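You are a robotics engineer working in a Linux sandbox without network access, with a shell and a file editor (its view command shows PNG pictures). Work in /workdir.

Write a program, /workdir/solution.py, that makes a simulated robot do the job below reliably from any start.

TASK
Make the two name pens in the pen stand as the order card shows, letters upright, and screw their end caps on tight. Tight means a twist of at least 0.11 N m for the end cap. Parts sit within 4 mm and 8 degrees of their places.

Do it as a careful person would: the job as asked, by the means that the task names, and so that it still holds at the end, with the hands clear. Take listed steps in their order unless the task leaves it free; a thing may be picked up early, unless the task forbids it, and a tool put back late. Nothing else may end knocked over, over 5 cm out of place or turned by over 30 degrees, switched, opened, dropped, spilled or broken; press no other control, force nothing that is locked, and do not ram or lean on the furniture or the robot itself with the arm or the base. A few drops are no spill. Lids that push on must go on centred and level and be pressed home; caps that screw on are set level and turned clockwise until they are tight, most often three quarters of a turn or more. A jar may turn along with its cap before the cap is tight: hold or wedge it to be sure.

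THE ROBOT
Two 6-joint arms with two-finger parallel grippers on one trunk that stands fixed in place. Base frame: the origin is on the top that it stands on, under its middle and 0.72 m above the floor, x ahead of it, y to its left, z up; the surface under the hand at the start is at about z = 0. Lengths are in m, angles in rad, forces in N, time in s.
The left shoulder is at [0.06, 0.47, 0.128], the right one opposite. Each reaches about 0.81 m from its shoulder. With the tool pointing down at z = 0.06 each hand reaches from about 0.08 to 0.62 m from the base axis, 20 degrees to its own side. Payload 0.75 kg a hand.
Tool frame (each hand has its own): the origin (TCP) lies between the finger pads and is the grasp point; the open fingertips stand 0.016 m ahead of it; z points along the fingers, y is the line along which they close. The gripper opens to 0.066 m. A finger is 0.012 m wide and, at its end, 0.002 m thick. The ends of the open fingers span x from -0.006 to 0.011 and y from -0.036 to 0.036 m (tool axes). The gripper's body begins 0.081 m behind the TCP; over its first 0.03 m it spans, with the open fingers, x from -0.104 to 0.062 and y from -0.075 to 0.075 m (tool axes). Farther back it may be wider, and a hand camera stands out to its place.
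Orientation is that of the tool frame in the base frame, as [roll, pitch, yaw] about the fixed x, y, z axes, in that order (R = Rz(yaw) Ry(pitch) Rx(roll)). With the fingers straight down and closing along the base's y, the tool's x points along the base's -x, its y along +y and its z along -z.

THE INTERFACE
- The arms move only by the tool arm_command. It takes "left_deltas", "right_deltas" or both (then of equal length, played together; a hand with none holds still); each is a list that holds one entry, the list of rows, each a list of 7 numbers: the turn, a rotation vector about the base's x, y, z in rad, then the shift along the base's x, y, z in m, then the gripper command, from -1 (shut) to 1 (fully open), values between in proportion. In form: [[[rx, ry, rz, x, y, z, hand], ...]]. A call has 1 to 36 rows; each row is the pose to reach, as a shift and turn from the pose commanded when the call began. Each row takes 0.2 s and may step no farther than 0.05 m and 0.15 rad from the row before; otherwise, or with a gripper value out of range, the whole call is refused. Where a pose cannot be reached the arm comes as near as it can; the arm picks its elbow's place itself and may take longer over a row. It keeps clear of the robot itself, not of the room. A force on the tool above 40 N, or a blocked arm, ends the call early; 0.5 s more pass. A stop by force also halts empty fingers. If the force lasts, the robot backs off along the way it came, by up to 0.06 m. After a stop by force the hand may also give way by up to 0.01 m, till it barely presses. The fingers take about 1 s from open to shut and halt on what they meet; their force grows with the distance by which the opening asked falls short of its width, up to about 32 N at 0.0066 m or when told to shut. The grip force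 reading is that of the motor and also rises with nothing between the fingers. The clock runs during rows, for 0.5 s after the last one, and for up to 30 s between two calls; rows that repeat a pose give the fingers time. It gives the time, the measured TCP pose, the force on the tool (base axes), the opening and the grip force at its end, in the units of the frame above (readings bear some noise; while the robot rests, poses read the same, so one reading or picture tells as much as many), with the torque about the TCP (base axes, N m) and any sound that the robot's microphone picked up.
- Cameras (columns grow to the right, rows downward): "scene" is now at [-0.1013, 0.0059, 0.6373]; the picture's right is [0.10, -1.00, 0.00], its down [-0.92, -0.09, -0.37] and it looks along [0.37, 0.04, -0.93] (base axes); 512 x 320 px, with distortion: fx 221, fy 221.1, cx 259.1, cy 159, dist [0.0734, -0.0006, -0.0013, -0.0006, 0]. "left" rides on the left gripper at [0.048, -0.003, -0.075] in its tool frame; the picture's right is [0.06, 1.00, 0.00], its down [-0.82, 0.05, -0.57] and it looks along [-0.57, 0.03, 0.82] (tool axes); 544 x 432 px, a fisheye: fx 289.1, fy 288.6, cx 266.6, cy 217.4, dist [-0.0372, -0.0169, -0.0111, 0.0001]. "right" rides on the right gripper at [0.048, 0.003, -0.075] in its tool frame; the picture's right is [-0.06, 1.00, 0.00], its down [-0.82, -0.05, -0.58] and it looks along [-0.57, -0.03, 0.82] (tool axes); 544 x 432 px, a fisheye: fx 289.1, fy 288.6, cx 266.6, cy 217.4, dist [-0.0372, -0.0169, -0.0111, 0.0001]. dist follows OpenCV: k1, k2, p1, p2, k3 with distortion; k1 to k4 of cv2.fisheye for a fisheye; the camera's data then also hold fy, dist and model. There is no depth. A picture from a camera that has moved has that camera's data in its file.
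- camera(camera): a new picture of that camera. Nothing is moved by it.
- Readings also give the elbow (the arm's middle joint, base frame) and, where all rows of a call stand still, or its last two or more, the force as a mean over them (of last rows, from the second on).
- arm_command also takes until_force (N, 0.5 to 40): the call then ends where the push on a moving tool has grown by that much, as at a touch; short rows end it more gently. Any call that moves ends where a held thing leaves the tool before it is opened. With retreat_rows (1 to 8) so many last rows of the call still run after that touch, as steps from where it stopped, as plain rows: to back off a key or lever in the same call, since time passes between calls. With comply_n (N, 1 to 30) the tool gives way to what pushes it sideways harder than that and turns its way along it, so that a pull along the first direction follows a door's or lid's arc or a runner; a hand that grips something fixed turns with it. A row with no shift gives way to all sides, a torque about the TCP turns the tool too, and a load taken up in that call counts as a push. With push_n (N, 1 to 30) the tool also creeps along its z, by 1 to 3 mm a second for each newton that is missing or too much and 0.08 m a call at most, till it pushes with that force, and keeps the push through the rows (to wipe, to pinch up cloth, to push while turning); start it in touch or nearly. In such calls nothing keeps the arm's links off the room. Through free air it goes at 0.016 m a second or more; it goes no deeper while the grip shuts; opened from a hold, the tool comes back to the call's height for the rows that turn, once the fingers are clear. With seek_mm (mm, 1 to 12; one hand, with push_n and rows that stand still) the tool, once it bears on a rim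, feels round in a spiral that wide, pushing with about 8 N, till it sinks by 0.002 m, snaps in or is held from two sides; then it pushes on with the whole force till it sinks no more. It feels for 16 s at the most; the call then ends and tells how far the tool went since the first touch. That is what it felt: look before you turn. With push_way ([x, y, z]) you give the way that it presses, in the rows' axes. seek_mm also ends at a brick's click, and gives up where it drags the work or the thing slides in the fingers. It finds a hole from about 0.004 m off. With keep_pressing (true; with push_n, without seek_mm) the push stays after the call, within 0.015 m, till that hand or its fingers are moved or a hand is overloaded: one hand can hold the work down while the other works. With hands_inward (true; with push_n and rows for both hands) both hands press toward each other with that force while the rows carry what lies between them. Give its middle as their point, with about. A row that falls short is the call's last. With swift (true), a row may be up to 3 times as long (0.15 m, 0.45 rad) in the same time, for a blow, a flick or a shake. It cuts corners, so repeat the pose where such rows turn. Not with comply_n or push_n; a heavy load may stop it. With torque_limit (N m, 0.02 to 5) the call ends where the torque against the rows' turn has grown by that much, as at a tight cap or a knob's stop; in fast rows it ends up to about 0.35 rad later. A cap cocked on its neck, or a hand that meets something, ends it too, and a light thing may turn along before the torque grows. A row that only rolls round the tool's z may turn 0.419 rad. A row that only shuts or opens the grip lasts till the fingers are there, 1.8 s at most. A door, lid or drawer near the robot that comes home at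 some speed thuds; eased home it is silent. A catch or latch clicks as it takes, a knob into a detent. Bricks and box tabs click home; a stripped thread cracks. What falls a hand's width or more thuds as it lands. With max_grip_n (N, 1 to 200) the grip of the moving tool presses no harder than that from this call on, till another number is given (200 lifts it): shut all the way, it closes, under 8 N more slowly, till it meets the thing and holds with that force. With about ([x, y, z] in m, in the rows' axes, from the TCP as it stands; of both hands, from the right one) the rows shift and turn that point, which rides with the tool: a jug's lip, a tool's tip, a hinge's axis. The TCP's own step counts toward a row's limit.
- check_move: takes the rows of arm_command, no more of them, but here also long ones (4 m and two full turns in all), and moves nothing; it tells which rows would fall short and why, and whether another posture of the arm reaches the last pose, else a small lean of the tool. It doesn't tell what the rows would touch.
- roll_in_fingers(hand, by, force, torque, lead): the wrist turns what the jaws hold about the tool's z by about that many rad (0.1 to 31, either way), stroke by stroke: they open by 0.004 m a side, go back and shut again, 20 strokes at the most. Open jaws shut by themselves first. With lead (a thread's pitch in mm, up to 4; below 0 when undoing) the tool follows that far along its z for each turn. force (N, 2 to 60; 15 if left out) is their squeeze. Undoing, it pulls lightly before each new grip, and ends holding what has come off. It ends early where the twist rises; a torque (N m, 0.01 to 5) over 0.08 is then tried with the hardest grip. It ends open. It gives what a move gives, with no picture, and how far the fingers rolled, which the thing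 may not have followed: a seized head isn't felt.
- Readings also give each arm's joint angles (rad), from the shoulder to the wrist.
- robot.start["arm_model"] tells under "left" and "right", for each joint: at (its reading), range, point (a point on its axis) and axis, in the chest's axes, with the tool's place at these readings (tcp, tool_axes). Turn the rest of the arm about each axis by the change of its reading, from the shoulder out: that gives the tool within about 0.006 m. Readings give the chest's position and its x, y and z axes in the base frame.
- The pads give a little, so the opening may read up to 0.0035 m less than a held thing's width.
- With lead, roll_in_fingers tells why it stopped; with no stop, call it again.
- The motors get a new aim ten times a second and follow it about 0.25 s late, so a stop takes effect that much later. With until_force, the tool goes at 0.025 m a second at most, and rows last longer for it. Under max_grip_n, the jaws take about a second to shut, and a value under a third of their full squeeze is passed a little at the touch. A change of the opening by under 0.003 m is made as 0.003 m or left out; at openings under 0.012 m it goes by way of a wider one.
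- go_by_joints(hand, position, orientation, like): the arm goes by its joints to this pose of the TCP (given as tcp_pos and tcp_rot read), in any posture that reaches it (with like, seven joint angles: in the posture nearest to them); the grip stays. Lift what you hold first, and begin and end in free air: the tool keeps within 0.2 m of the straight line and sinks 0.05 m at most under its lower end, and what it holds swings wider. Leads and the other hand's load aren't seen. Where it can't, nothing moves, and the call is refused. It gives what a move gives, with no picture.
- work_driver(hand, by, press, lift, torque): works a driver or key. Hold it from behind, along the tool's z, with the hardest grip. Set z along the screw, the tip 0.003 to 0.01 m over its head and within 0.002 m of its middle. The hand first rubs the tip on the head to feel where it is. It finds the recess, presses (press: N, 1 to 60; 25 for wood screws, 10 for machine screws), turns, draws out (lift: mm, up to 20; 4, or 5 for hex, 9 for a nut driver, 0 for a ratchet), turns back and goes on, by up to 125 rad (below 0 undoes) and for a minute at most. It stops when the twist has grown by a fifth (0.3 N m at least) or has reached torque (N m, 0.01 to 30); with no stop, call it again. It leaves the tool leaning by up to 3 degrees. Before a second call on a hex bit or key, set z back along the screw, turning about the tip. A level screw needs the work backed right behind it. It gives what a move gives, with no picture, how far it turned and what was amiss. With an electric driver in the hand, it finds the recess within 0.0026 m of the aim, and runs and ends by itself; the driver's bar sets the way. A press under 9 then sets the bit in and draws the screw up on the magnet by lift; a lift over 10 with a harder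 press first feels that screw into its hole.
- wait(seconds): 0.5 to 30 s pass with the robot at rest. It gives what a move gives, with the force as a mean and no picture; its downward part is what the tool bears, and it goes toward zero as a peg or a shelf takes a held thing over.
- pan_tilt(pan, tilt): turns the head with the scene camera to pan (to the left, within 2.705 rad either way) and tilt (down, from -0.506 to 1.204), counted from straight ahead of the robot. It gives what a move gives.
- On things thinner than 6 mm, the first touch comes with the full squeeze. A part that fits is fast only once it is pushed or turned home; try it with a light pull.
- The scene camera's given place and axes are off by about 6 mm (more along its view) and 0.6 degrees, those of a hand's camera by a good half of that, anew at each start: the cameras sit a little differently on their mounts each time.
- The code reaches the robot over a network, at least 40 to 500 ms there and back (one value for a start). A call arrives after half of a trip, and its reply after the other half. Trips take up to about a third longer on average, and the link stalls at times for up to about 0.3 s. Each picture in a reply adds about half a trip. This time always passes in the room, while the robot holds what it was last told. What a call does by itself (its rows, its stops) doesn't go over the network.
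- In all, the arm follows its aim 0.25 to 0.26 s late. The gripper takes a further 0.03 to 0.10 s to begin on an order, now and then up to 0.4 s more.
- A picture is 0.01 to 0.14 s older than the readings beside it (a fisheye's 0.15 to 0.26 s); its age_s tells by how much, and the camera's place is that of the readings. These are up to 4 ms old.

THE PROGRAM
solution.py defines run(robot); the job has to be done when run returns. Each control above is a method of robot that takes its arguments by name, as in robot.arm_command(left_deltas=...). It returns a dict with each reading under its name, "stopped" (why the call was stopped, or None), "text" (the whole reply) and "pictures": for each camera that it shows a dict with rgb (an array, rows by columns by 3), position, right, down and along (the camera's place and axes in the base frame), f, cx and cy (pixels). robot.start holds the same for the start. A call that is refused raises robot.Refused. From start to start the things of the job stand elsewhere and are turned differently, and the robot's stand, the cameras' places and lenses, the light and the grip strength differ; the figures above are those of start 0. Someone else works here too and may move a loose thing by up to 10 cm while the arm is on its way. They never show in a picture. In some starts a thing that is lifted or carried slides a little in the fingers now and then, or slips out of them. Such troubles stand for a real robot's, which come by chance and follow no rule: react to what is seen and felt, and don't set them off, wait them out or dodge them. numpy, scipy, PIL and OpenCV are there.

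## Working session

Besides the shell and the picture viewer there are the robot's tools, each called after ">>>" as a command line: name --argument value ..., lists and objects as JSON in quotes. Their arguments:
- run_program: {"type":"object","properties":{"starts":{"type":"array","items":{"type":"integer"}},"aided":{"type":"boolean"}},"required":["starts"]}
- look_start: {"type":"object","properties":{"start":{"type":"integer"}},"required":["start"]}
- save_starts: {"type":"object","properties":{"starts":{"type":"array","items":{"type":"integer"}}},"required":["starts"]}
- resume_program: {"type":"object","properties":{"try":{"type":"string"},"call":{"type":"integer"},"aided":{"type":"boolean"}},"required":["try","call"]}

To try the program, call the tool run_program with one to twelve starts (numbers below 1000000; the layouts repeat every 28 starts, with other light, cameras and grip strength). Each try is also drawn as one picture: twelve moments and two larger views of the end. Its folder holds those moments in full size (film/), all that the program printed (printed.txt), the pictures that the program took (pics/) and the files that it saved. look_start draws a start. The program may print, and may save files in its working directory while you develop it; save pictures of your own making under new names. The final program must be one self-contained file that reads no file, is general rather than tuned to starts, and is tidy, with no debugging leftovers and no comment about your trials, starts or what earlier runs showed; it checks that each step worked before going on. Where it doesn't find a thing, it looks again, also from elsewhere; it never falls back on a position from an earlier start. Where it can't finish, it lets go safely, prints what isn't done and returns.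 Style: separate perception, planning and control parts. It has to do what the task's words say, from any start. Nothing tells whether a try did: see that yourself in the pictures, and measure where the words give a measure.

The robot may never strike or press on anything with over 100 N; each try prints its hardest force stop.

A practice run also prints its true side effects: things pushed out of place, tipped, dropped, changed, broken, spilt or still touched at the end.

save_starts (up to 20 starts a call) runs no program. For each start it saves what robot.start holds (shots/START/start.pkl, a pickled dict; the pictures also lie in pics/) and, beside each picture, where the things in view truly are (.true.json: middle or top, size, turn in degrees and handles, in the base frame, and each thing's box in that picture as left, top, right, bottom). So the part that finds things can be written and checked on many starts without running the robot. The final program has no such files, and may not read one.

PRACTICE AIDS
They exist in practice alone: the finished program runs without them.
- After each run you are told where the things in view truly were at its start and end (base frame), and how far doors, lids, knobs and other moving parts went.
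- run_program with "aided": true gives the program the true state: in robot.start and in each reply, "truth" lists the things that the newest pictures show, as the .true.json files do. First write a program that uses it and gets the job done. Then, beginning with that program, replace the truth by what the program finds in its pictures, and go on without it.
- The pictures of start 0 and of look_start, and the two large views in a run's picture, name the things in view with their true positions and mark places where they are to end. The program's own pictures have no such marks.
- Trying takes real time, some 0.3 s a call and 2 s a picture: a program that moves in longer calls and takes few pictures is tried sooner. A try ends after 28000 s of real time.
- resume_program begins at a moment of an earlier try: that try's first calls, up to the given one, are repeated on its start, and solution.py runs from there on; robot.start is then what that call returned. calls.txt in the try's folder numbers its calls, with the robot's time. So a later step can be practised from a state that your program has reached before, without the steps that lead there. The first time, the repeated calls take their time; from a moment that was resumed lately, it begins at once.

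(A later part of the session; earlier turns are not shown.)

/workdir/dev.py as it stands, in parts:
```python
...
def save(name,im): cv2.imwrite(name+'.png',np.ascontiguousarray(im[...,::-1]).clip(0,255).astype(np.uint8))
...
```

View /workdir/runs/063_start77/film.png

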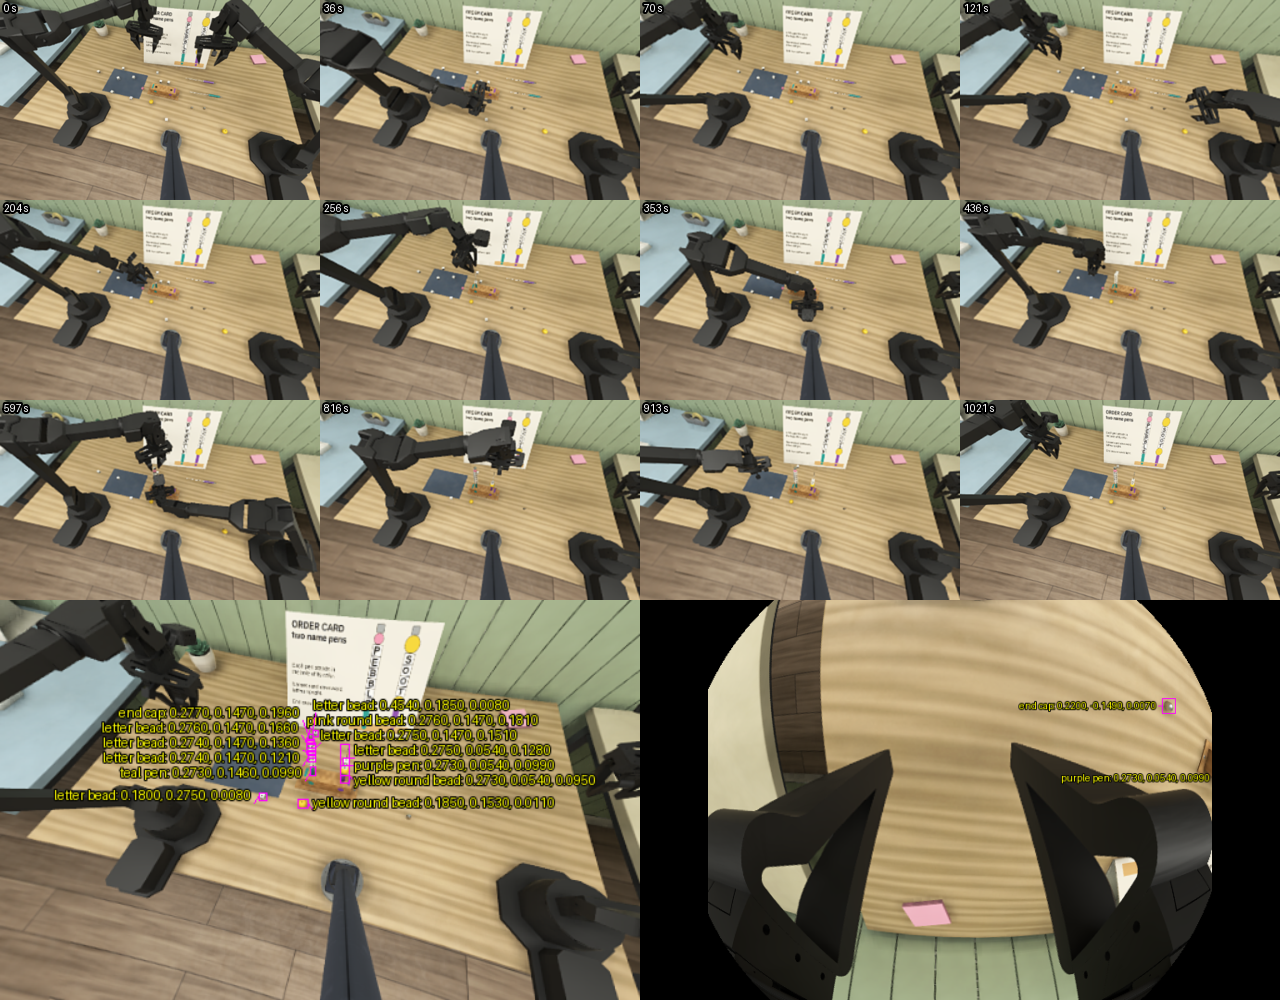

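```bash
cd /workdir && ls && wc -l src/* solution.py && cat src/75_skills.py
```

```text
E2.pkl
T2.pkl
__pycache__
base0.py
cal0.py
dev.py
ed.py
errors.pkl
exp
exp0.py
exp1.py
faces.pkl
final.sh
geo0.py
lib.py
log.txt
margin0.pkl
margin1.pkl
mk.sh
mont.py
off.py
old
pics
rep.sh
runs
self.pkl
shots
solution.py
src
start0
t.py
t_33.py
t_58.py
t_cal.py
t_cap.py
t_cap2.py
t_card.py
t_col.py
t_empty.py
t_fin.py
t_fix.py
t_flip.py
t_gather.py
t_hole.py
t_job.py
t_lag.py
t_let.py
t_let2.py
t_map.py
t_map2.py
t_margin.py
t_margin2.py
t_mod.py
t_moved.py
t_near.py
t_near2.py
t_near3.py
t_plan.py
t_probe.py
t_room.py
t_same.py
t_self.py
t_spots.py
t_stack.py
t_tip.py
t_tone.py
t_top.py
t_top2.py
t_up.py
t_v.py
up.pkl
v
x_probe.py
x_tipover.txt
x_tw.py
   185 src/10_geometry.py
   105 src/20_camera.py
   134 src/25_parts.py
   101 src/30_outline.py
    50 src/35_room.py
   101 src/45_letters.py
   206 src/48_bench.py
    98 src/48_closeups.py
   110 src/49_calibration.py
   224 src/50_space.py
   267 src/55_moves.py
   215 src/60_arm.py
   107 src/70_workshop.py
   375 src/75_skills.py
   118 src/80_job.py
  2372 solution.py
  4768 total


# ---- Taking parts from the table and setting them down


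class Lost(Trouble):
    """A part is not where it was believed to be."""

    def __init__(self, kind, place):
        super().__init__(f"the {kind.name} is not where it was")
        self.kind, self.place = kind, place


GRIP_WIDTHS = {CUBE: (0.0125, 0.016), PINK: (0.014, 0.019), YELLOW: (0.0205, 0.027), CAP: (0.0115, 0.0145),
               TEAL: (0.008, 0.013), PURPLE: (0.008, 0.013)}
ASKEW = 0.006


def grips_well(arm, kind, slack=0.0):
    """Whether the fingers are as far apart as on such a part; slack allows for one that sits askew."""
    low, high = GRIP_WIDTHS[kind]
    return low < arm.opening < high + slack


def still_holds(arm):
    return grips_well(arm, arm.hold.kind, ASKEW)


def inspect(shop, arm, part, reach, strictness):
    """Settle a part's pose, and read it, in a new picture. Gives the turn by which it lies otherwise than believed."""
    view = arm.look()
    fit = locate(view, part, reach)
    frame = axis_turn(2, wrap(square_heading(fit.frame) - square_heading(part.frame), np.pi / 2)) @ part.frame
    seen, letters = fit.score > strictness * part.kind.least_score, 0
    if part.kind is CUBE:
        frame, letters = orient_cube(view, fit.position, frame)
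        seen = letters.max() > 1.3
    note("inspect", part.kind.name, "%.2f" % fit.score, (fit.position - part.position) * 1e3, np.max(letters).round(1), frame[:, 2])
    if not seen:
        shop.bench.parts.remove(part)
        raise Lost(part.kind, part.position)
    turn = frame @ part.frame.T
    part.position, part.frame, part.letters = fit.position, frame, letters + part.letters * (turn[2, 2] > 0.5)
    if np.linalg.norm(rotation_vector(turn)) > 0.25:
        raise Trouble(f"the {part.kind.name} lies otherwise than planned for")
    return turn


def pick(shop, arm, part, tool, item=None):
    """Take a part from the table with the tool in about this frame, if it proves to be this entry of the order."""
    shop.park(arm.partner)
    arm.ask_opening(open_width(part.kind))
    hold, up = hold_for(part, tool), way_up(arm, part.position)
    shop.enter(arm, part.position - tool @ hold.point + HOVER * up, tool)
    tool = inspect(shop, arm, part, 0.008, 0.9) @ tool
    arm.glide(part.position - tool @ hold.point + 0.018 * up, tool)
    tool = inspect(shop, arm, part, 0.004, 0.7) @ tool
    if item and part not in shop.bench.offers(item):
        raise Trouble(f"this bead is no {item}")
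    with suppress(FellShort):
        arm.glide(part.position - tool @ hold.point + 0.007 * up, tool)
        arm.centre(hold.point, part.position, 0.001, hover=0.006, tries=4)
    with suppress(FellShort):
        arm.dip(hold.point, arm.point(hold.point)[2] - part.position[2])
        arm.centre(hold.point, part.position, 0.0015, tries=3)
    inspect(shop, arm, part, 0.004, 0.6)
    if np.linalg.norm(arm.point(hold.point) - part.position) > 0.007:
        raise Trouble(f"the fingers do not get round the {part.kind.name}")
    arm.set_opening(0.0)
    tcp, tool = arm.pose()
    place = (part.position - tcp) @ tool
    note("grip", "%.4f" % arm.opening, (place - hold.point) * 1e3)
    shop.bench.parts.remove(part)
    if not grips_well(arm, part.kind, ASKEW):
        raise Lost(part.kind, part.position)
    square = axis_turn(2, wrap(heading(tool[:, 1]) - square_heading(part.frame), np.pi / 2) * (part.kind is not PINK))
    arm.hold = Hold(part.kind, place * [1, 0, 1], tool.T @ square @ part.frame, part)
    arm.way_out = tcp + HOVER * up, tool
    arm.leave()
    check_hold(arm, arm.look())


def check_hold(arm, view):
    """See that the part is still in the fingers, and follow it if it has slid."""
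    hold = arm.hold
    if not still_holds(arm):
        raise Trouble(f"the {hold.kind.name} has slipped")
    if hold.kind not in PENS:
        fit = find_in_hand(view, hold, arm.opening, 0.003)
        note("hold", "%.2f" % fit.score, (fit.position - hold.point) * 1e3, "%.2f" % (fit.swelling * 1e3))
        if fit.score > 0.4 and np.linalg.norm(fit.position - hold.point) > 0.002:
            hold.point = fit.position


def set_aside(shop, arm, pen):
    """Put the held part down where it can be taken well for its pen, or else back where it lay."""
    shop.park(arm.partner)
    hold = arm.hold
    stop = shop.planner(pen).resting_place(arm, hold, shop.rng)[1] or hold.origin
    note("aside", stop.position * 1e3)
    position, tool = hold.tool_pose(stop.position, stop.frame)
    shop.enter(arm, position + HOVER * UP, tool)
    check_hold(arm, arm.look())
    arm.glide(stop.position - tool @ hold.point + 0.008 * UP, tool)
    arm.dip(hold.point, arm.point(hold.point)[2] - stop.position[2] + 0.002)
    stop.position[:2], stop.frame, stop.letters = arm.point(hold.point)[:2], settled(stop.frame), hold.origin.letters
    release(arm)
    shop.bench.parts.append(stop)
    arm.leave()


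def release(arm):
    """Open gently at first, so that the part is not flicked."""
    arm.set_opening(arm.hold.kind.width + 0.008)
    arm.set_opening(open_width(arm.hold.kind))
    arm.hold = None


# ---- Standing a pen in its hole


def stand_pen(shop, arm, pen):
    hold, hole, witness = arm.hold, shop.bench.holes[pen], arm.partner
    witness.ask_opening(witness.FULL_OPENING)
    foot, (tool, q) = hold.foot(), shop.planner(pen).for_standing(arm, hold, shop.rng)
    if q is None:
        raise Trouble("the pen cannot be brought over its hole as it is held")
    shop.enter(arm, hole - tool @ foot + 0.045 * UP, tool)
    shop.travel(witness, q)

    def measure(holes=None):
        views = [arm.look(), witness.look()]
        holes = holes or [refine_hole([view], hole, 0.003 * picture_axes(view, hole)) for view in views]
        error = barrel_error(views, holes, hole, arm.point(foot))
        note("barrel", error and error[0] * 1e3, error and np.degrees(error[1]), (arm.point(foot) - hole) * 1e3)
        if error is None:
            raise Trouble("the barrel is not to be seen over its hole")
        return holes, arm.pose()[1].T @ (hole + error[0] - arm.point(foot)), rotation(error[1]) @ arm.pose()[1]

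    for height in (0.026, 0.01):
        arm.glide(hole + height * UP - tool @ foot, tool)
        holes, slip, tool = measure()
        foot = foot + slip
    for attempt in range(8):
        goal = hole + 0.00025 * np.sqrt(attempt) * level(2.4 * attempt)
        for _ in range(3):
            arm.centre(foot, goal, 0.0003, hover=0.0025)
            slip = measure(holes)[1]
            foot = foot + slip - (slip @ tool[2]) * tool[2]
            if arm.aside(foot, goal) < 0.00045:
                break
        arm.dip(foot, 0.01)
        note("dip", (arm.point(foot) - hole) * 1e3)
        if arm.point(foot)[2] < hole[2] - 0.004:
            break
        arm.dip(foot, -0.003)
    else:
        raise Trouble("the barrel does not go into its hole")
    for depth in (0.015, 0.024):
        arm.glide(goal - depth * UP - tool @ foot, tool, pace=0.12)
    note("in", (arm.point(foot) - hole) * 1e3)
    if arm.point(foot)[2] > hole[2] - 0.014:
        raise Trouble("the barrel sticks in its hole")
    release(arm)
    shop.bench.stacks[pen] = []
    arm.way_out = arm.pose()[0] - 0.045 * unit(tool[:, 2] * [1, 1, 0]) + 0.01 * UP, tool
    arm.leave()


# ---- Threading a bead


def look_from_sides(arm, position, tool):
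    """Two pictures, from either side of this pose."""
    views = []
    for side in sorted((1, -1), key=lambda side: -side * (arm.pose()[0] - position) @ tool[:, 1]):
        arm.glide(position + side * SIDE_STEP * tool[:, 1], tool, pace=0.5)
        views.append(arm.look())
    return views


def lower_onto_rod(arm, hole, bare):
    """Find the rod's tip, set the held bead over it, and take it down the bare length of the rod."""
    hold, tool = arm.hold, arm.way_out[1]
    for attempt in range(8):
        views = look_from_sides(arm, *arm.way_out)
        check_hold(arm, views[-1])
        foot, rod = hold.foot(), find_tip(views, hole * [1, 1, 0] + ROD_TOP * UP, bare)
        if rod.score < 0.44 - 0.03 * attempt:
            note("no tip", "%.2f" % rod.score)
            continue
        arm.glide(rod.position + 0.012 * UP - tool @ foot, tool, pace=0.4)
        tip = refine_tip([*views, arm.look()], rod, bare).position
        note("tip", "%.2f" % rod.score, (tip - hole) * 1e3, (tip - rod.position) * 1e3)
        arm.centre(foot, tip + 0.0006 * np.sqrt(attempt) * level(2.4 * attempt), 0.0005, hover=0.004)
        note("over", (arm.point(foot) - tip) * 1e3)
        arm.dip(foot, 0.012)
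        note("dip", (arm.point(foot) - tip) * 1e3)
        if arm.point(foot)[2] < tip[2] - 0.0045:
            break
        arm.glide(*arm.way_out)
    else:
        raise Trouble("the bead does not go onto its rod")
    depth = min(bare - 0.004, 0.055)
    arm.glide(tip + ((hole - tip) * [1, 1, 0] / 0.11 - UP) * depth - tool @ foot, tool, pace=0.15)
    note("low", (arm.point(foot) - tip) * 1e3, depth)
    if arm.point(foot)[2] > tip[2] - 0.6 * depth:
        raise Trouble("the bead sticks on its rod")


def thread(shop, arm, pen, item):
    bench, kind, hole = shop.bench, arm.hold.kind, shop.bench.holes[pen]
    cost, frame = least(*shop.planner(pen).at_pen(arm, arm.hold))
    if not np.isfinite(cost):
        raise Trouble("the bead does not fit over its rod as it is held")
    position, tool = arm.hold.tool_pose(hole * [1, 1, 0] + (ROD_TOP + 0.035) * UP, frame)
    shop.reach(arm, position + SIDE_STEP * tool[:, 1], tool)
    arm.way_out = position, tool
    try:
        lower_onto_rod(arm, hole, ROD_TOP - bench.stack_top(pen))
    except Trouble:
        if still_holds(arm):
            raise
    release(arm)
    arm.glide(position, tool, pace=0.4)
    place = hole * [1, 1, 0] + (bench.stack_top(pen) + kind.height / 2) * UP
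    threaded = any(tops_stack(look_from_sides(arm, *pose), kind, place) for pose in shop.planner(pen).for_checking(arm, place))
    arm.way_out = None
    if not threaded:
        raise Lost(kind, hole * [1, 1, 0])
    bench.stacks[pen].append(item)


# ---- Screwing a cap on

TIGHT = 0.15    # N m, with a margin over what the task asks
LIFT = 0.035    # by which the shoulder raises the hand clear of a cap


def steady(shop, arm, pen, tool):
    """Take hold of a standing pen's barrel."""
    middle = shop.bench.holes[pen] * [1, 1, 0] + (SEATED + PEN_GRIP) * UP
    back = -unit(tool[:, 2] * [1, 1, 0])
    arm.ask_opening(open_width(CAP))
    shop.enter(arm, middle - tool @ STEADY_POINT + 0.04 * back, tool)
    arm.glide(middle - tool @ STEADY_POINT, tool)
    for _ in range(3):
        fit = find_barrel(arm.look(), middle - 0.013 * UP)
        miss = (fit.position + 0.013 * fit.frame[:, 2] - arm.point(STEADY_POINT)) @ tool[:, 1]
        note("steady", "%.2f" % fit.score, miss * 1e3, (arm.point(STEADY_POINT) - middle) * 1e3)
        if abs(miss) < 0.0006:
            break
        arm.nudge(STEADY_POINT, miss * tool[:, 1])
    arm.set_opening(0.0)
    if not grips_well(arm, pen):
        raise Trouble("the fingers missed the barrel")


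def stroke(arm):
    """Turn clockwise through the wrist's range; tells whether the torque ended the turn."""
    try:
        arm.twist(STROKE, torque_limit=TIGHT)
    except Stopped as stop:
        if "torque" not in str(stop):
            raise
        return True
    return False


def find_stack_top(arm, bead, top):
    """The middle of the last bead's upper face, seen from both ends of the wrist's range."""
    views = []
    for angle in (STROKE, -STROKE):
        arm.twist(angle)
        views.append(arm.look())
    if arm.hold:
        check_hold(arm, views[-1])
    fit = find_on_rod(views, bead, top - bead.height / 2 * UP, arm.opening, 0.003)
    note("top", "%.2f" % fit.score, (fit.position + bead.height / 2 * UP - top) * 1e3)
    if fit.score < 0.25:
        raise Trouble(f"the {bead.name} is not to be seen on its pen")
    return fit.position + bead.height / 2 * UP


def come_down(arm, point, goal, hover):
    """Swing down by the shoulder until a point of the upright tool hovers over the goal."""
    tool = tool_frame(0.0)
    tool = axis_turn(2, heading(arm.pose()[1][:, 1]) - heading(tool[:, 1])) @ tool
    arm.follow([arm.kin.raised(arm.kin.joints(goal - tool @ point, tool), hover)], 0.25)


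def start_cap(arm, bead, top):
    """Set the held cap on the rod and turn it until a pull shows that the thread has it."""
    helper = arm.partner
    for attempt in range(6):
        top, foot = find_stack_top(arm, bead, top), arm.hold.foot()
        tip = top + 0.005 * UP + 0.0005 * np.sqrt(attempt) * level(2.4 * attempt)
        come_down(arm, foot, tip, 0.008)
        arm.centre(foot, tip, 0.0005, hover=0.003)
        note("over", (arm.point(foot) - top) * 1e3)
        arm.dip(foot, 0.009)
        note("dip", (arm.point(foot) - top) * 1e3)
        cocked = stroke(arm)
        if cocked:
            arm.twist(-STROKE)
        gap = arm.point(foot)[2] - helper.point(STEADY_POINT)[2]
        note("first", cocked, (arm.point(foot) - top) * 1e3, helper.point(STEADY_POINT) * 1e3)
        arm.dip(foot, -0.012)
        note("pull", (arm.point(foot) - top) * 1e3, helper.point(STEADY_POINT) * 1e3)
        if arm.point(foot)[2] - helper.point(STEADY_POINT)[2] < gap + 0.005:
            arm.dip(foot, 0.005)
            arm.step(np.zeros(6))
            return top
        arm.follow([arm.kin.raised(arm.q, LIFT - 0.012)], 0.3)
    raise Trouble("the cap does not take to its thread")


def regrip(arm, bead, top):
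    """Turn the open hand back and shut it on the cap again."""
    arm.twist(-STROKE)
    for _ in range(3):
        fit = find_on_rod([arm.look()], bead, top - bead.height / 2 * UP, arm.opening)
        goal = fit.position + (bead.height / 2 + 0.002) * UP
        miss = goal - arm.point(CAP_HOLD.foot())
        note("regrip", "%.2f" % fit.score, miss * 1e3)
        if np.linalg.norm(miss[:2]) < 0.001 and abs(miss[2]) < 0.0015:
            break
        arm.centre(CAP_HOLD.foot(), goal, 0.0007, tries=5)
        if np.linalg.norm(miss) < 0.004:
            break
    arm.set_opening(0.0)
    return grips_well(arm, CAP)


def tighten(arm, bead, top):
    """Turn stroke by stroke, until the torque ends one stroke and, soon after its start, the next."""
    resisted = False
    for _ in range(18):
        arm.set_opening(open_width(CAP))
        if regrip(arm, bead, top):
            resisted, resisted_before = stroke(arm), resisted
            note("stroke", "%.2f" % arm.q[5], "%.4f" % arm.opening, (arm.point(CAP_HOLD.foot()) - top) * 1e3)
            arm.step(np.zeros(6))
            if resisted and resisted_before and arm.q[5] < 1.2 - STROKE:
                return arm.set_opening(open_width(CAP))
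    raise Trouble("the cap does not get tight")


def screw(shop, arm, pen):
    """Screw the held cap on, or go on with the one that the pen has, while the other hand steadies the barrel."""
    bench, helper, bead = shop.bench, arm.partner, ORDER[pen][-1]
    cost, seated, helper_tool = shop.planner(pen).for_screwing(arm, arm.hold or CAP_HOLD)
    if not np.isfinite(cost):
        raise Trouble("there is no room to screw the cap on as it is held")
    top = bench.holes[pen] * [1, 1, 0] + (ROD_TOP - ROD_LENGTH + sum(kind_of(item).height for item in ORDER[pen])) * UP
    shop.park(arm)
    steady(shop, helper, pen, helper_tool)
    if not arm.hold:
        arm.ask_opening(open_width(CAP))
    shop.travel(arm, arm.kin.raised(seated, LIFT))
    try:
        if arm.hold:
            top, arm.hold = start_cap(arm, bead, top), None
            bench.stacks[pen].append(CAP)
        else:
            top = find_stack_top(arm, bead, top)
            come_down(arm, CAP_HOLD.foot(), top, 0.002)
        tighten(arm, bead, top)
    finally:
        arm.way_out = arm.kin.pose(arm.kin.raised(arm.q, LIFT))
    bench.finished.append(pen)
    arm.leave()
    shop.park(arm)
    helper.set_opening(open_width(CAP))
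    helper.leave()
```

```bash
cd /workdir && cat runs/063_start77/printed.txt; ls runs/063_start77/pics | tail -40; sed -n 675,730p runs/063_start77/calls.txt | cut -c1-200
```

```text
Trouble with the purple pen: the letter bead is not where it was
Trouble with the purple pen: the letter bead is not where it was
Trouble with the purple pen: the letter bead is not where it was
Trouble with the purple pen: the letter bead is not where it was
Trouble with the purple pen: the letter bead is not where it was
Trouble with the purple pen: the letter bead is not where it was
Not done on the purple pen: letter bead O, letter bead S, yellow bead, end cap, tightening the cap
695_left.json
695_left.png
699_left.json
699_left.png
704_left.json
704_left.png
707_left.json
707_left.png
711_left.json
711_left.png
714_left.json
714_left.png
716_left.json
716_left.png
720_left.json
720_left.png
724_left.json
724_left.png
727_left.json
727_left.png
732_left.json
732_left.png
735_left.json
735_left.png
737_left.json
737_left.png
742_left.json
742_left.png
746_left.json
746_left.png
749_left.json
749_left.png
753_left.json
753_left.png
756_left.json
756_left.png
758_left.json
758_left.png
762_left.json
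762_left.png
675 952.8 s camera
676 956.8 s arm_command
677 957.6 s go_by_joints
678 957.7 s camera
679 965.6 s arm_command
680 966.6 s arm_command
681 967.4 s go_by_joints
682 967.5 s camera
683 974.0 s arm_command
684 974.9 s go_by_joints
685 975.0 s camera
686 976.3 s arm_command
687 976.4 s camera
688 977.8 s arm_command
689 979.0 s arm_command
690 980.2 s arm_command
691 981.4 s arm_command
692 981.5 s camera
693 983.0 s arm_command
694 985.2 s arm_command
695 986.0 s go_by_joints
696 986.1 s camera
697 990.4 s arm_command
698 991.2 s go_by_joints
699 991.3 s camera
700 999.2 s arm_command
701 1002.2 s arm_command
702 1003.1 s go_by_joints
703 1003.2 s camera
704 1009.8 s arm_command
705 1010.6 s go_by_joints
706 1010.7 s camera
707 1012.0 s arm_command
708 1012.1 s camera
709 1013.2 s arm_command
710 1014.4 s arm_command
711 1015.6 s arm_command
712 1015.7 s camera
713 1017.2 s arm_command
714 1020.3 s arm_command
715 1021.1 s go_by_joints
```

```bash
cd /workdir && python3 -c "
from PIL import Image
ims=[Image.open(f'runs/063_start77/pics/{n}_left.png') for n in (753,756,758,762)]
W,H=ims[0].size
o=Image.new('RGB',(2*W,2*H))
for i,m in enumerate(ims): o.paste(m,((i%2)*W,(i//2)*H))
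o.save('v/a.png')
"; cat src/45_letters.py; cat src/30_outline.py; cat src/48_closeups.py
```

```text
# ---- Letter beads: their faces, and what is written on them

LETTERS = "PEBLSOT"
FACE_STEP, FACE_RADIUS = 0.0004, 26    # faces are compared as pictures of 53 by 53 steps


def arc(x, y, half_width, half_height, start, end):
    angles = np.radians(np.linspace(start, end, 16))
    return [*zip(x + half_width * np.cos(angles), y + half_height * np.sin(angles))]


# Middle lines of the letters' strokes, in mm from the middle of the face, y up.
STROKES = {
    "P": [[(-2.4, -4.4), (-2.4, 3.7), *arc(0.7, 1.5, 2.3, 2.2, 90, -90), (-2.4, -0.7)]],
    "E": [[(3.3, 3.7), (-2.4, 3.7), (-2.4, -3.7), (3.5, -3.7)], [(-2.4, 0.1), (3.0, 0.1)]],
    "B": [[(-2.7, 0.1), (-2.7, 3.7), *arc(0.6, 1.9, 2.0, 1.8, 90, -90), (-2.7, 0.1)],
          [(-2.7, 0.1), (-2.7, -3.7), *arc(0.8, -1.8, 2.2, 1.9, -90, 90)]],
    "L": [[(-2.2, 4.4), (-2.2, -3.7), (3.3, -3.7)]],
    "S": [arc(0, 2.0, 2.5, 1.8, 15, 255) + arc(0, -1.9, 2.8, 1.9, 75, -170)],
    "O": [arc(0, 0, 3.5, 3.8, 0, 180) + arc(0, 0, 3.5, 3.8, 180, 360)],
    "T": [[(-3.7, 3.7), (3.7, 3.7)], [(0, 3.7), (0, -4.4)]],
}
FACE_SPAN = np.arange(-FACE_RADIUS, FACE_RADIUS + 1) * FACE_STEP
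FACE_NORMALS = np.vstack([np.eye(3), -np.eye(3)])


def disc(radius):
    return np.clip(0.5 + (radius - np.hypot(*np.meshgrid(FACE_SPAN, FACE_SPAN))) / 0.0008, 0, 1).astype(np.float32)


def letter_ink(letter):
    ink = np.zeros((8 * len(FACE_SPAN),) * 2, np.uint8)
    for stroke in STROKES[letter]:
        points = (np.array(stroke) * [1, -1.04] * 0.001 / FACE_STEP + FACE_RADIUS + 0.5) * 8
        cv2.polylines(ink, [points.astype(np.int32)], False, 1, thickness=int(8 * 0.0018 / FACE_STEP))
    return cv2.resize(ink.astype(np.float32), None, fx=1 / 8, fy=1 / 8, interpolation=cv2.INTER_AREA)


def top_model(yaw):
    edge = np.abs(grid(np.zeros(3), X, Y, FACE_SPAN, FACE_SPAN) @ axis_turn(2, yaw)).max(-1)
    return np.clip(0.5 + (0.0073 - edge) / 0.0008, 0, 1).astype(np.float32) - 1.3 * disc(0.0018)


INKS = [letter_ink(letter) for letter in LETTERS]
TOP_YAWS = np.radians(np.arange(0, 90, 3))
TOP_MODELS = [top_model(yaw) for yaw in TOP_YAWS]


def best_match(picture, model):
    """The best correlation of a model with a picture, and its offset from the middle in rows and columns."""
    scores = np.pad(cv2.matchTemplate(picture, model, cv2.TM_CCOEFF_NORMED), 1, "reflect")
    row, column = np.add(np.unravel_index(scores[1:-1, 1:-1].argmax(), np.subtract(scores.shape, 2)), 1)
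    before, peak, after = np.transpose([scores[row - 1:row + 2, column], scores[row, column - 1:column + 2]])
    fine = 0.5 * (before - after) / np.minimum(before - 2 * peak + after, -1e-9)
    return peak[0], [row, column] + fine - (np.array(scores.shape) - 1) / 2


def face_picture(view, centre, down, right, radius):
    span = np.arange(-radius, radius + 1) * FACE_STEP
    return np.sqrt(view.sample(grid(centre, down, right, span, span))[..., 2].clip(0))


def unshaded(picture):
    return picture - cv2.GaussianBlur(picture, (0, 0), 5)


def fit_cube(view, position, reach):
    """A cube on the table, by its bright top."""
    picture = face_picture(view, position + UP * CUBE.height / 2, X, Y, FACE_RADIUS + int(reach / FACE_STEP))
    scores, offsets = zip(*(best_match(picture, model) for model in TOP_MODELS))
    best = np.argmax(scores)
    return Fit(position + np.append(offsets[best] * FACE_STEP, 0), axis_turn(2, TOP_YAWS[best]), scores[best])


def read_cube(view, position, frame):
    """Evidence for each letter (columns) with each of the cube's faces (rows) as its upper one."""
    evidence, axes = np.zeros((len(FACE_NORMALS), len(LETTERS))), FACE_NORMALS @ frame.T
    sight, pixel = unit(view.position - position), view.pixel_size(position)
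    for normal in axes[axes @ sight > 0.25]:
        weight = min(1.0, (CUBE.width * (normal @ sight) / pixel / 20) ** 2)
        for row, up in zip(evidence, axes):
            is_end = abs(up @ normal) > 0.5
            up = axes[np.argmin(np.abs(axes @ normal))] if is_end else up
            right = np.cross(up, normal)
            picture = face_picture(view, position + normal * CUBE.width / 2, -up, right, 17)
            picture = unshaded(np.minimum(picture, np.percentile(picture[4:-4, 4:-4], 80)))
            blurs = [0.6 * pixel / FACE_STEP / np.linalg.norm(np.cross(sight, way)) for way in (right, up)]
            models = [unshaded(cv2.GaussianBlur(-ink, (0, 0), blurs[0], sigmaY=blurs[1])[9:-9, 9:-9])[3:-3, 3:-3]
                      for ink in ([disc(0.0018)] if is_end else INKS)]
            row -= weight * np.log(1.02 - np.maximum([best_match(picture, model)[0] for model in models], 0) ** 2)
    return evidence


def orient_cube(view, position, frame):
    """The cube's frame, turned over only if the picture clearly speaks for that, and the evidence for each letter."""
    evidence = read_cube(view, position, frame)
    row = np.argmax(evidence.max(1) + 0.25 * (FACE_NORMALS @ UP == 1))
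    up, ahead = FACE_NORMALS[row], np.roll(FACE_NORMALS[row], 1)
    return frame @ np.column_stack([ahead, np.cross(up, ahead), up]), evidence[row]


# ---- Fitting the outline of a known convex shape to one or more pictures


def outline(view, corners, count=90):
    """Points on the outline of a convex body as this view sees it, with outward normals."""
    rays = corners - view.position
    ahead = unit(rays.mean(0))
    sideways = unit(np.cross(ahead, view.frame[:, 1]))
    flat = rays @ np.array([sideways, np.cross(ahead, sideways)]).T / (rays @ ahead)[:, None]
    ring = cv2.convexHull(flat.astype(np.float32), returnPoints=False)[:, 0]
    ring = np.append(ring, ring[0])
    gone = np.concatenate([[0], np.cumsum(np.linalg.norm(np.diff(flat[ring], axis=0), axis=1))])
    marks = (np.arange(count) + 0.5) * gone[-1] / count
    points = np.column_stack([np.interp(marks, gone, axis) for axis in corners[ring].T])
    edges = np.diff(corners[ring], axis=0)[np.searchsorted(gone, marks) - 1]
    normals = unit(np.cross(edges, points - view.position))
    return points, normals * np.sign(((points - corners.mean(0)) * normals).sum(1))[:, None]


def edge_strength(view, points, normals, offsets, colour):
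    """How much each place along each normal looks like the edge of a thing of this colour."""
    strip = view.sample(points[:, None] + offsets[:, None] * normals[:, None])
    pixel = view.pixel_size(points.mean(0)) / (offsets[1] - offsets[0])
    slope = pixel * np.linalg.norm(ndimage.gaussian_filter1d(np.sqrt(strip.clip(0) + 8), 0.7 * pixel, 1, order=1), axis=2)
    strength = slope / (slope + 0.7)
    if colour is not None:
        inside = ndimage.shift(colour(strip), (0, 1.6 * pixel), order=1, mode="nearest")
        strength *= 0.15 + 0.85 * inside
    return strength


@dataclass
class Fit:
    position: np.ndarray
    frame: np.ndarray
    score: float
    swelling: float = 0.0


def fit_outline(views, shape, position, frame, freedom, colour=None, usable=None):
    """The pose near the given one whose outline lies best on edges in the pictures.

    Each row of freedom is a change (shift, turn, swelling) that the pose may be off by, either way.
    usable(view, points, normals) tells which outline points can be trusted.
    """
    freedom = np.array(freedom, float)
    spread = np.random.default_rng(0).uniform(-1, 1, (1200, len(freedom)))
    spread[0] = 0
    total, score = np.zeros(len(freedom)), 0.0
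    for scales, count in (((1.0, 0.4, 0.15), 1200), ((0.12, 0.06, 0.03, 0.015), 300)):
        strengths, levers = [], []
        reach = scales[0] * 1.6 * np.linalg.norm(freedom[:, :3], axis=1).max() + 0.003
        step = max(min(view.pixel_size(position) for view in views) / 3, reach / 150)
        offsets = np.arange(-int(reach / step), int(reach / step) + 1) * step
        for view in views:
            points, normals = outline(view, position + shape @ frame.T)
            keep = view.frames(points) & (True if usable is None else usable(view, points, normals))
            if keep.sum() >= 6:
                points, normals = points[keep], normals[keep]
                strengths.append(edge_strength(view, points, normals, offsets, colour))
                outward = np.column_stack([normals, np.cross(points - position, normals), np.ones(len(points))])
                levers.append(outward @ freedom.T / step)
        if not strengths:
            return Fit(position, frame, 0.0)
        strengths, levers, best = np.vstack(strengths), np.vstack(levers), np.zeros(len(freedom))
        for scale in scales:
            blur = 0.5 * scale * np.sqrt((levers ** 2).sum(1).mean()) / count ** (1 / max(len(freedom), 2))
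            soft = ndimage.gaussian_filter1d(strengths, max(blur, 0.3), 1)
            trials = best + scale * spread[:count]
            where = np.clip(len(offsets) // 2 + total @ freedom[:, 6] / step + trials @ levers.T, 0, len(offsets) - 1.001)
            low, share, rows = where.astype(int), where % 1, np.arange(len(soft))
            scores = (soft[rows, low] * (1 - share) + soft[rows, low + 1] * share).mean(1)
            pick = np.argmax(scores - 0.015 * ((total + trials) ** 2).sum(1))
            best, score = trials[pick], scores[pick]
        total, motion = total + best, best @ freedom
        position, frame = position + motion[:3], rotation(motion[3:6]) @ frame
    return Fit(position, frame, score, total @ freedom[:, 6])


def search_outline(views, shape, position, reach, rise=0.0, colour=None, usable=None):
    """Fit a small upright thing that may be off by about its own size, from a grid of guesses."""
    def fit(guess, sideways):
        return fit_outline(views, shape, guess, np.eye(3), shifts(X * sideways, Y * sideways, UP * rise), colour, usable)

    steps = np.array([-0.65, 0, 0.65]) * reach
    fits = [fit(guess, 0.45 * reach) for guess in grid(position, X, Y, steps, steps).reshape(-1, 3)]
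    return fit(max(fits, key=lambda fit: fit.score - 0.02 * np.linalg.norm(fit.position - position) / reach).position, 0.001)


def shifts(*vectors):
    return [[*v, 0, 0, 0, 0] for v in vectors]


def turns(*vectors):
    return [[0, 0, 0, *v, 0] for v in vectors]


def swelling(amount):
    return [[0, 0, 0, 0, 0, 0, amount]]


# ---- Close looks: a part in the fingers, a barrel over its hole, the tip of a rod

BARREL_END = turned_shape([(6.05, 0), (6.05, 26)])


def across(view, point):
    """The horizontal direction at right angles to the line of sight."""
    return unit(np.cross(point - view.position, UP))


def past_fingers(opening):
    """A test for outline points that the fingers of the camera's own hand do not hide."""
    def usable(view, points, normals):
        tcp, tool = view.arm.kin.pose(view.q)
        toward_camera = np.linspace(0.001, 0.06, 40)[:, None] * unit(view.position - points)[:, None]
        lines = (points + 0.0007 * normals)[:, None] + toward_camera
        x, y, z = np.moveaxis((lines - tcp) @ tool, -1, 0)
        back, out = 0.016 - z, np.abs(y) - opening / 2
        in_outline = (back > -0.0012) & (np.abs(x - 0.003) < 0.0067 + 0.37 * back)
        return ~(in_outline & (out > 0.087 * back - 0.0003) & (out < 0.0032 + 0.5 * back)).any(1)
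    return usable


def find_in_hand(view, hold, opening, reach):
    """The pose, in the tool's frame, of a part that may have slid in the fingers."""
    tcp, tool = view.arm.kin.pose(view.q)
    kind, position = hold.kind, tcp + tool @ hold.point
    slide = np.cross(unit(position - view.position), tool[:, 1])
    freedom = shifts(slide * reach, tool[:, 1] * 0.0015) + swelling(0.0004)
    fit = fit_outline([view], kind.shape, position, tool @ hold.turn, freedom, None, past_fingers(opening))
    return Fit((fit.position - tcp) @ tool, tool.T @ fit.frame, fit.score, fit.swelling)


def picture_axes(view, point):
    """The level and the rising direction at right angles to the line of sight."""
    side = across(view, point)
    return np.array([side, np.cross(side, unit(point - view.position))])


def find_barrel(view, foot, reach=0.004):
    """The lower end of an upright barrel; nothing is learnt along the line of sight."""
    side = across(view, foot)
    freedom = shifts(side * reach, UP * 0.003) + turns(np.cross(UP, side) * 0.08) + swelling(0.0003)
    return fit_outline([view], BARREL_END, foot, np.eye(3), freedom, None, lambda view, points, normals: normals[:, 2] < 0.5)


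def barrel_error(views, holes, hole, foot):
    """From two sides: where a barrel's foot is, counted from the hole, and the turn that sets it upright.

    Each view has its own idea of where the hole is, which takes the errors of its arm out.
    """
    fits = [find_barrel(view, foot + own - hole) for view, own in zip(views, holes)]
    if min(fit.score for fit in fits) < 0.4:
        return None
    axes = np.array([picture_axes(view, foot) * [[1], [0.15]] for view in views])
    offsets = apply(axes, np.array([fit.position for fit in fits]) - holes)
    leans = [fit.frame[:, 2] @ side for fit, side in zip(fits, axes[:, 0])]
    return np.linalg.lstsq(axes.reshape(-1, 3), offsets.ravel())[0], np.cross(np.linalg.lstsq(axes[:, 0], leans)[0], UP)


def rod_shape(length):
    return turned_shape([(0.6, 0), (1.2, -0.6), (1.5, -1.5), (1.5, -1000 * length)])


def not_below(view, points, normals):
    return normals[:, 2] > -0.3


def refine_tip(views, rod, length):
    """The tip of a standing rod, of which this length is bare, from a good guess."""
    freedom = shifts(X * 0.002, Y * 0.002) + turns(X * 0.02, Y * 0.02)
    return fit_outline(views, rod_shape(min(length - 0.003, 0.025)), rod.position, rod.frame, freedom, None, not_below)


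def find_tip(views, upright, length):
    """The tip of a rod whose pen may lean any way in its hole."""
    def leaning(way):
        return np.array([*way, *np.cross(UP, way) / (ROD_TOP - STAND_TOP / 2), 0])

    steps, shape = np.arange(-2, 3) * 0.0045, rod_shape(min(length - 0.003, 0.05))
    freedom = [leaning(X * 0.003), leaning(Y * 0.003), *turns(X * 0.012, Y * 0.012)]
    fits = [fit_outline(views, shape, upright + way, rotation(leaning(way)[3:6]), freedom, None, not_below)
            for way in grid(np.zeros(3), X, Y, steps, steps).reshape(-1, 3)]
    return refine_tip(views, max(fits, key=lambda fit: fit.score), length)


def find_on_rod(views, kind, position, opening, rise=0.0):
    """A round bead on a standing pen."""
    return search_outline(views, kind.shape, position, 0.009, rise, kind.colour, past_fingers(opening))


def tops_stack(views, kind, position):
    """Whether two views agree that the uppermost bead on a rod is at about this place, and not lower."""
    first, second = (locate(view, Part(kind, position), 0.01) for view in views)
    note("stack", "%.2f %.2f" % (first.score, second.score), (first.position - position) * 1e3, (second.position - first.position) * 1e3)
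    return min(first.score, second.score) > 0.3 and np.linalg.norm(first.position - second.position) < 0.0024
```

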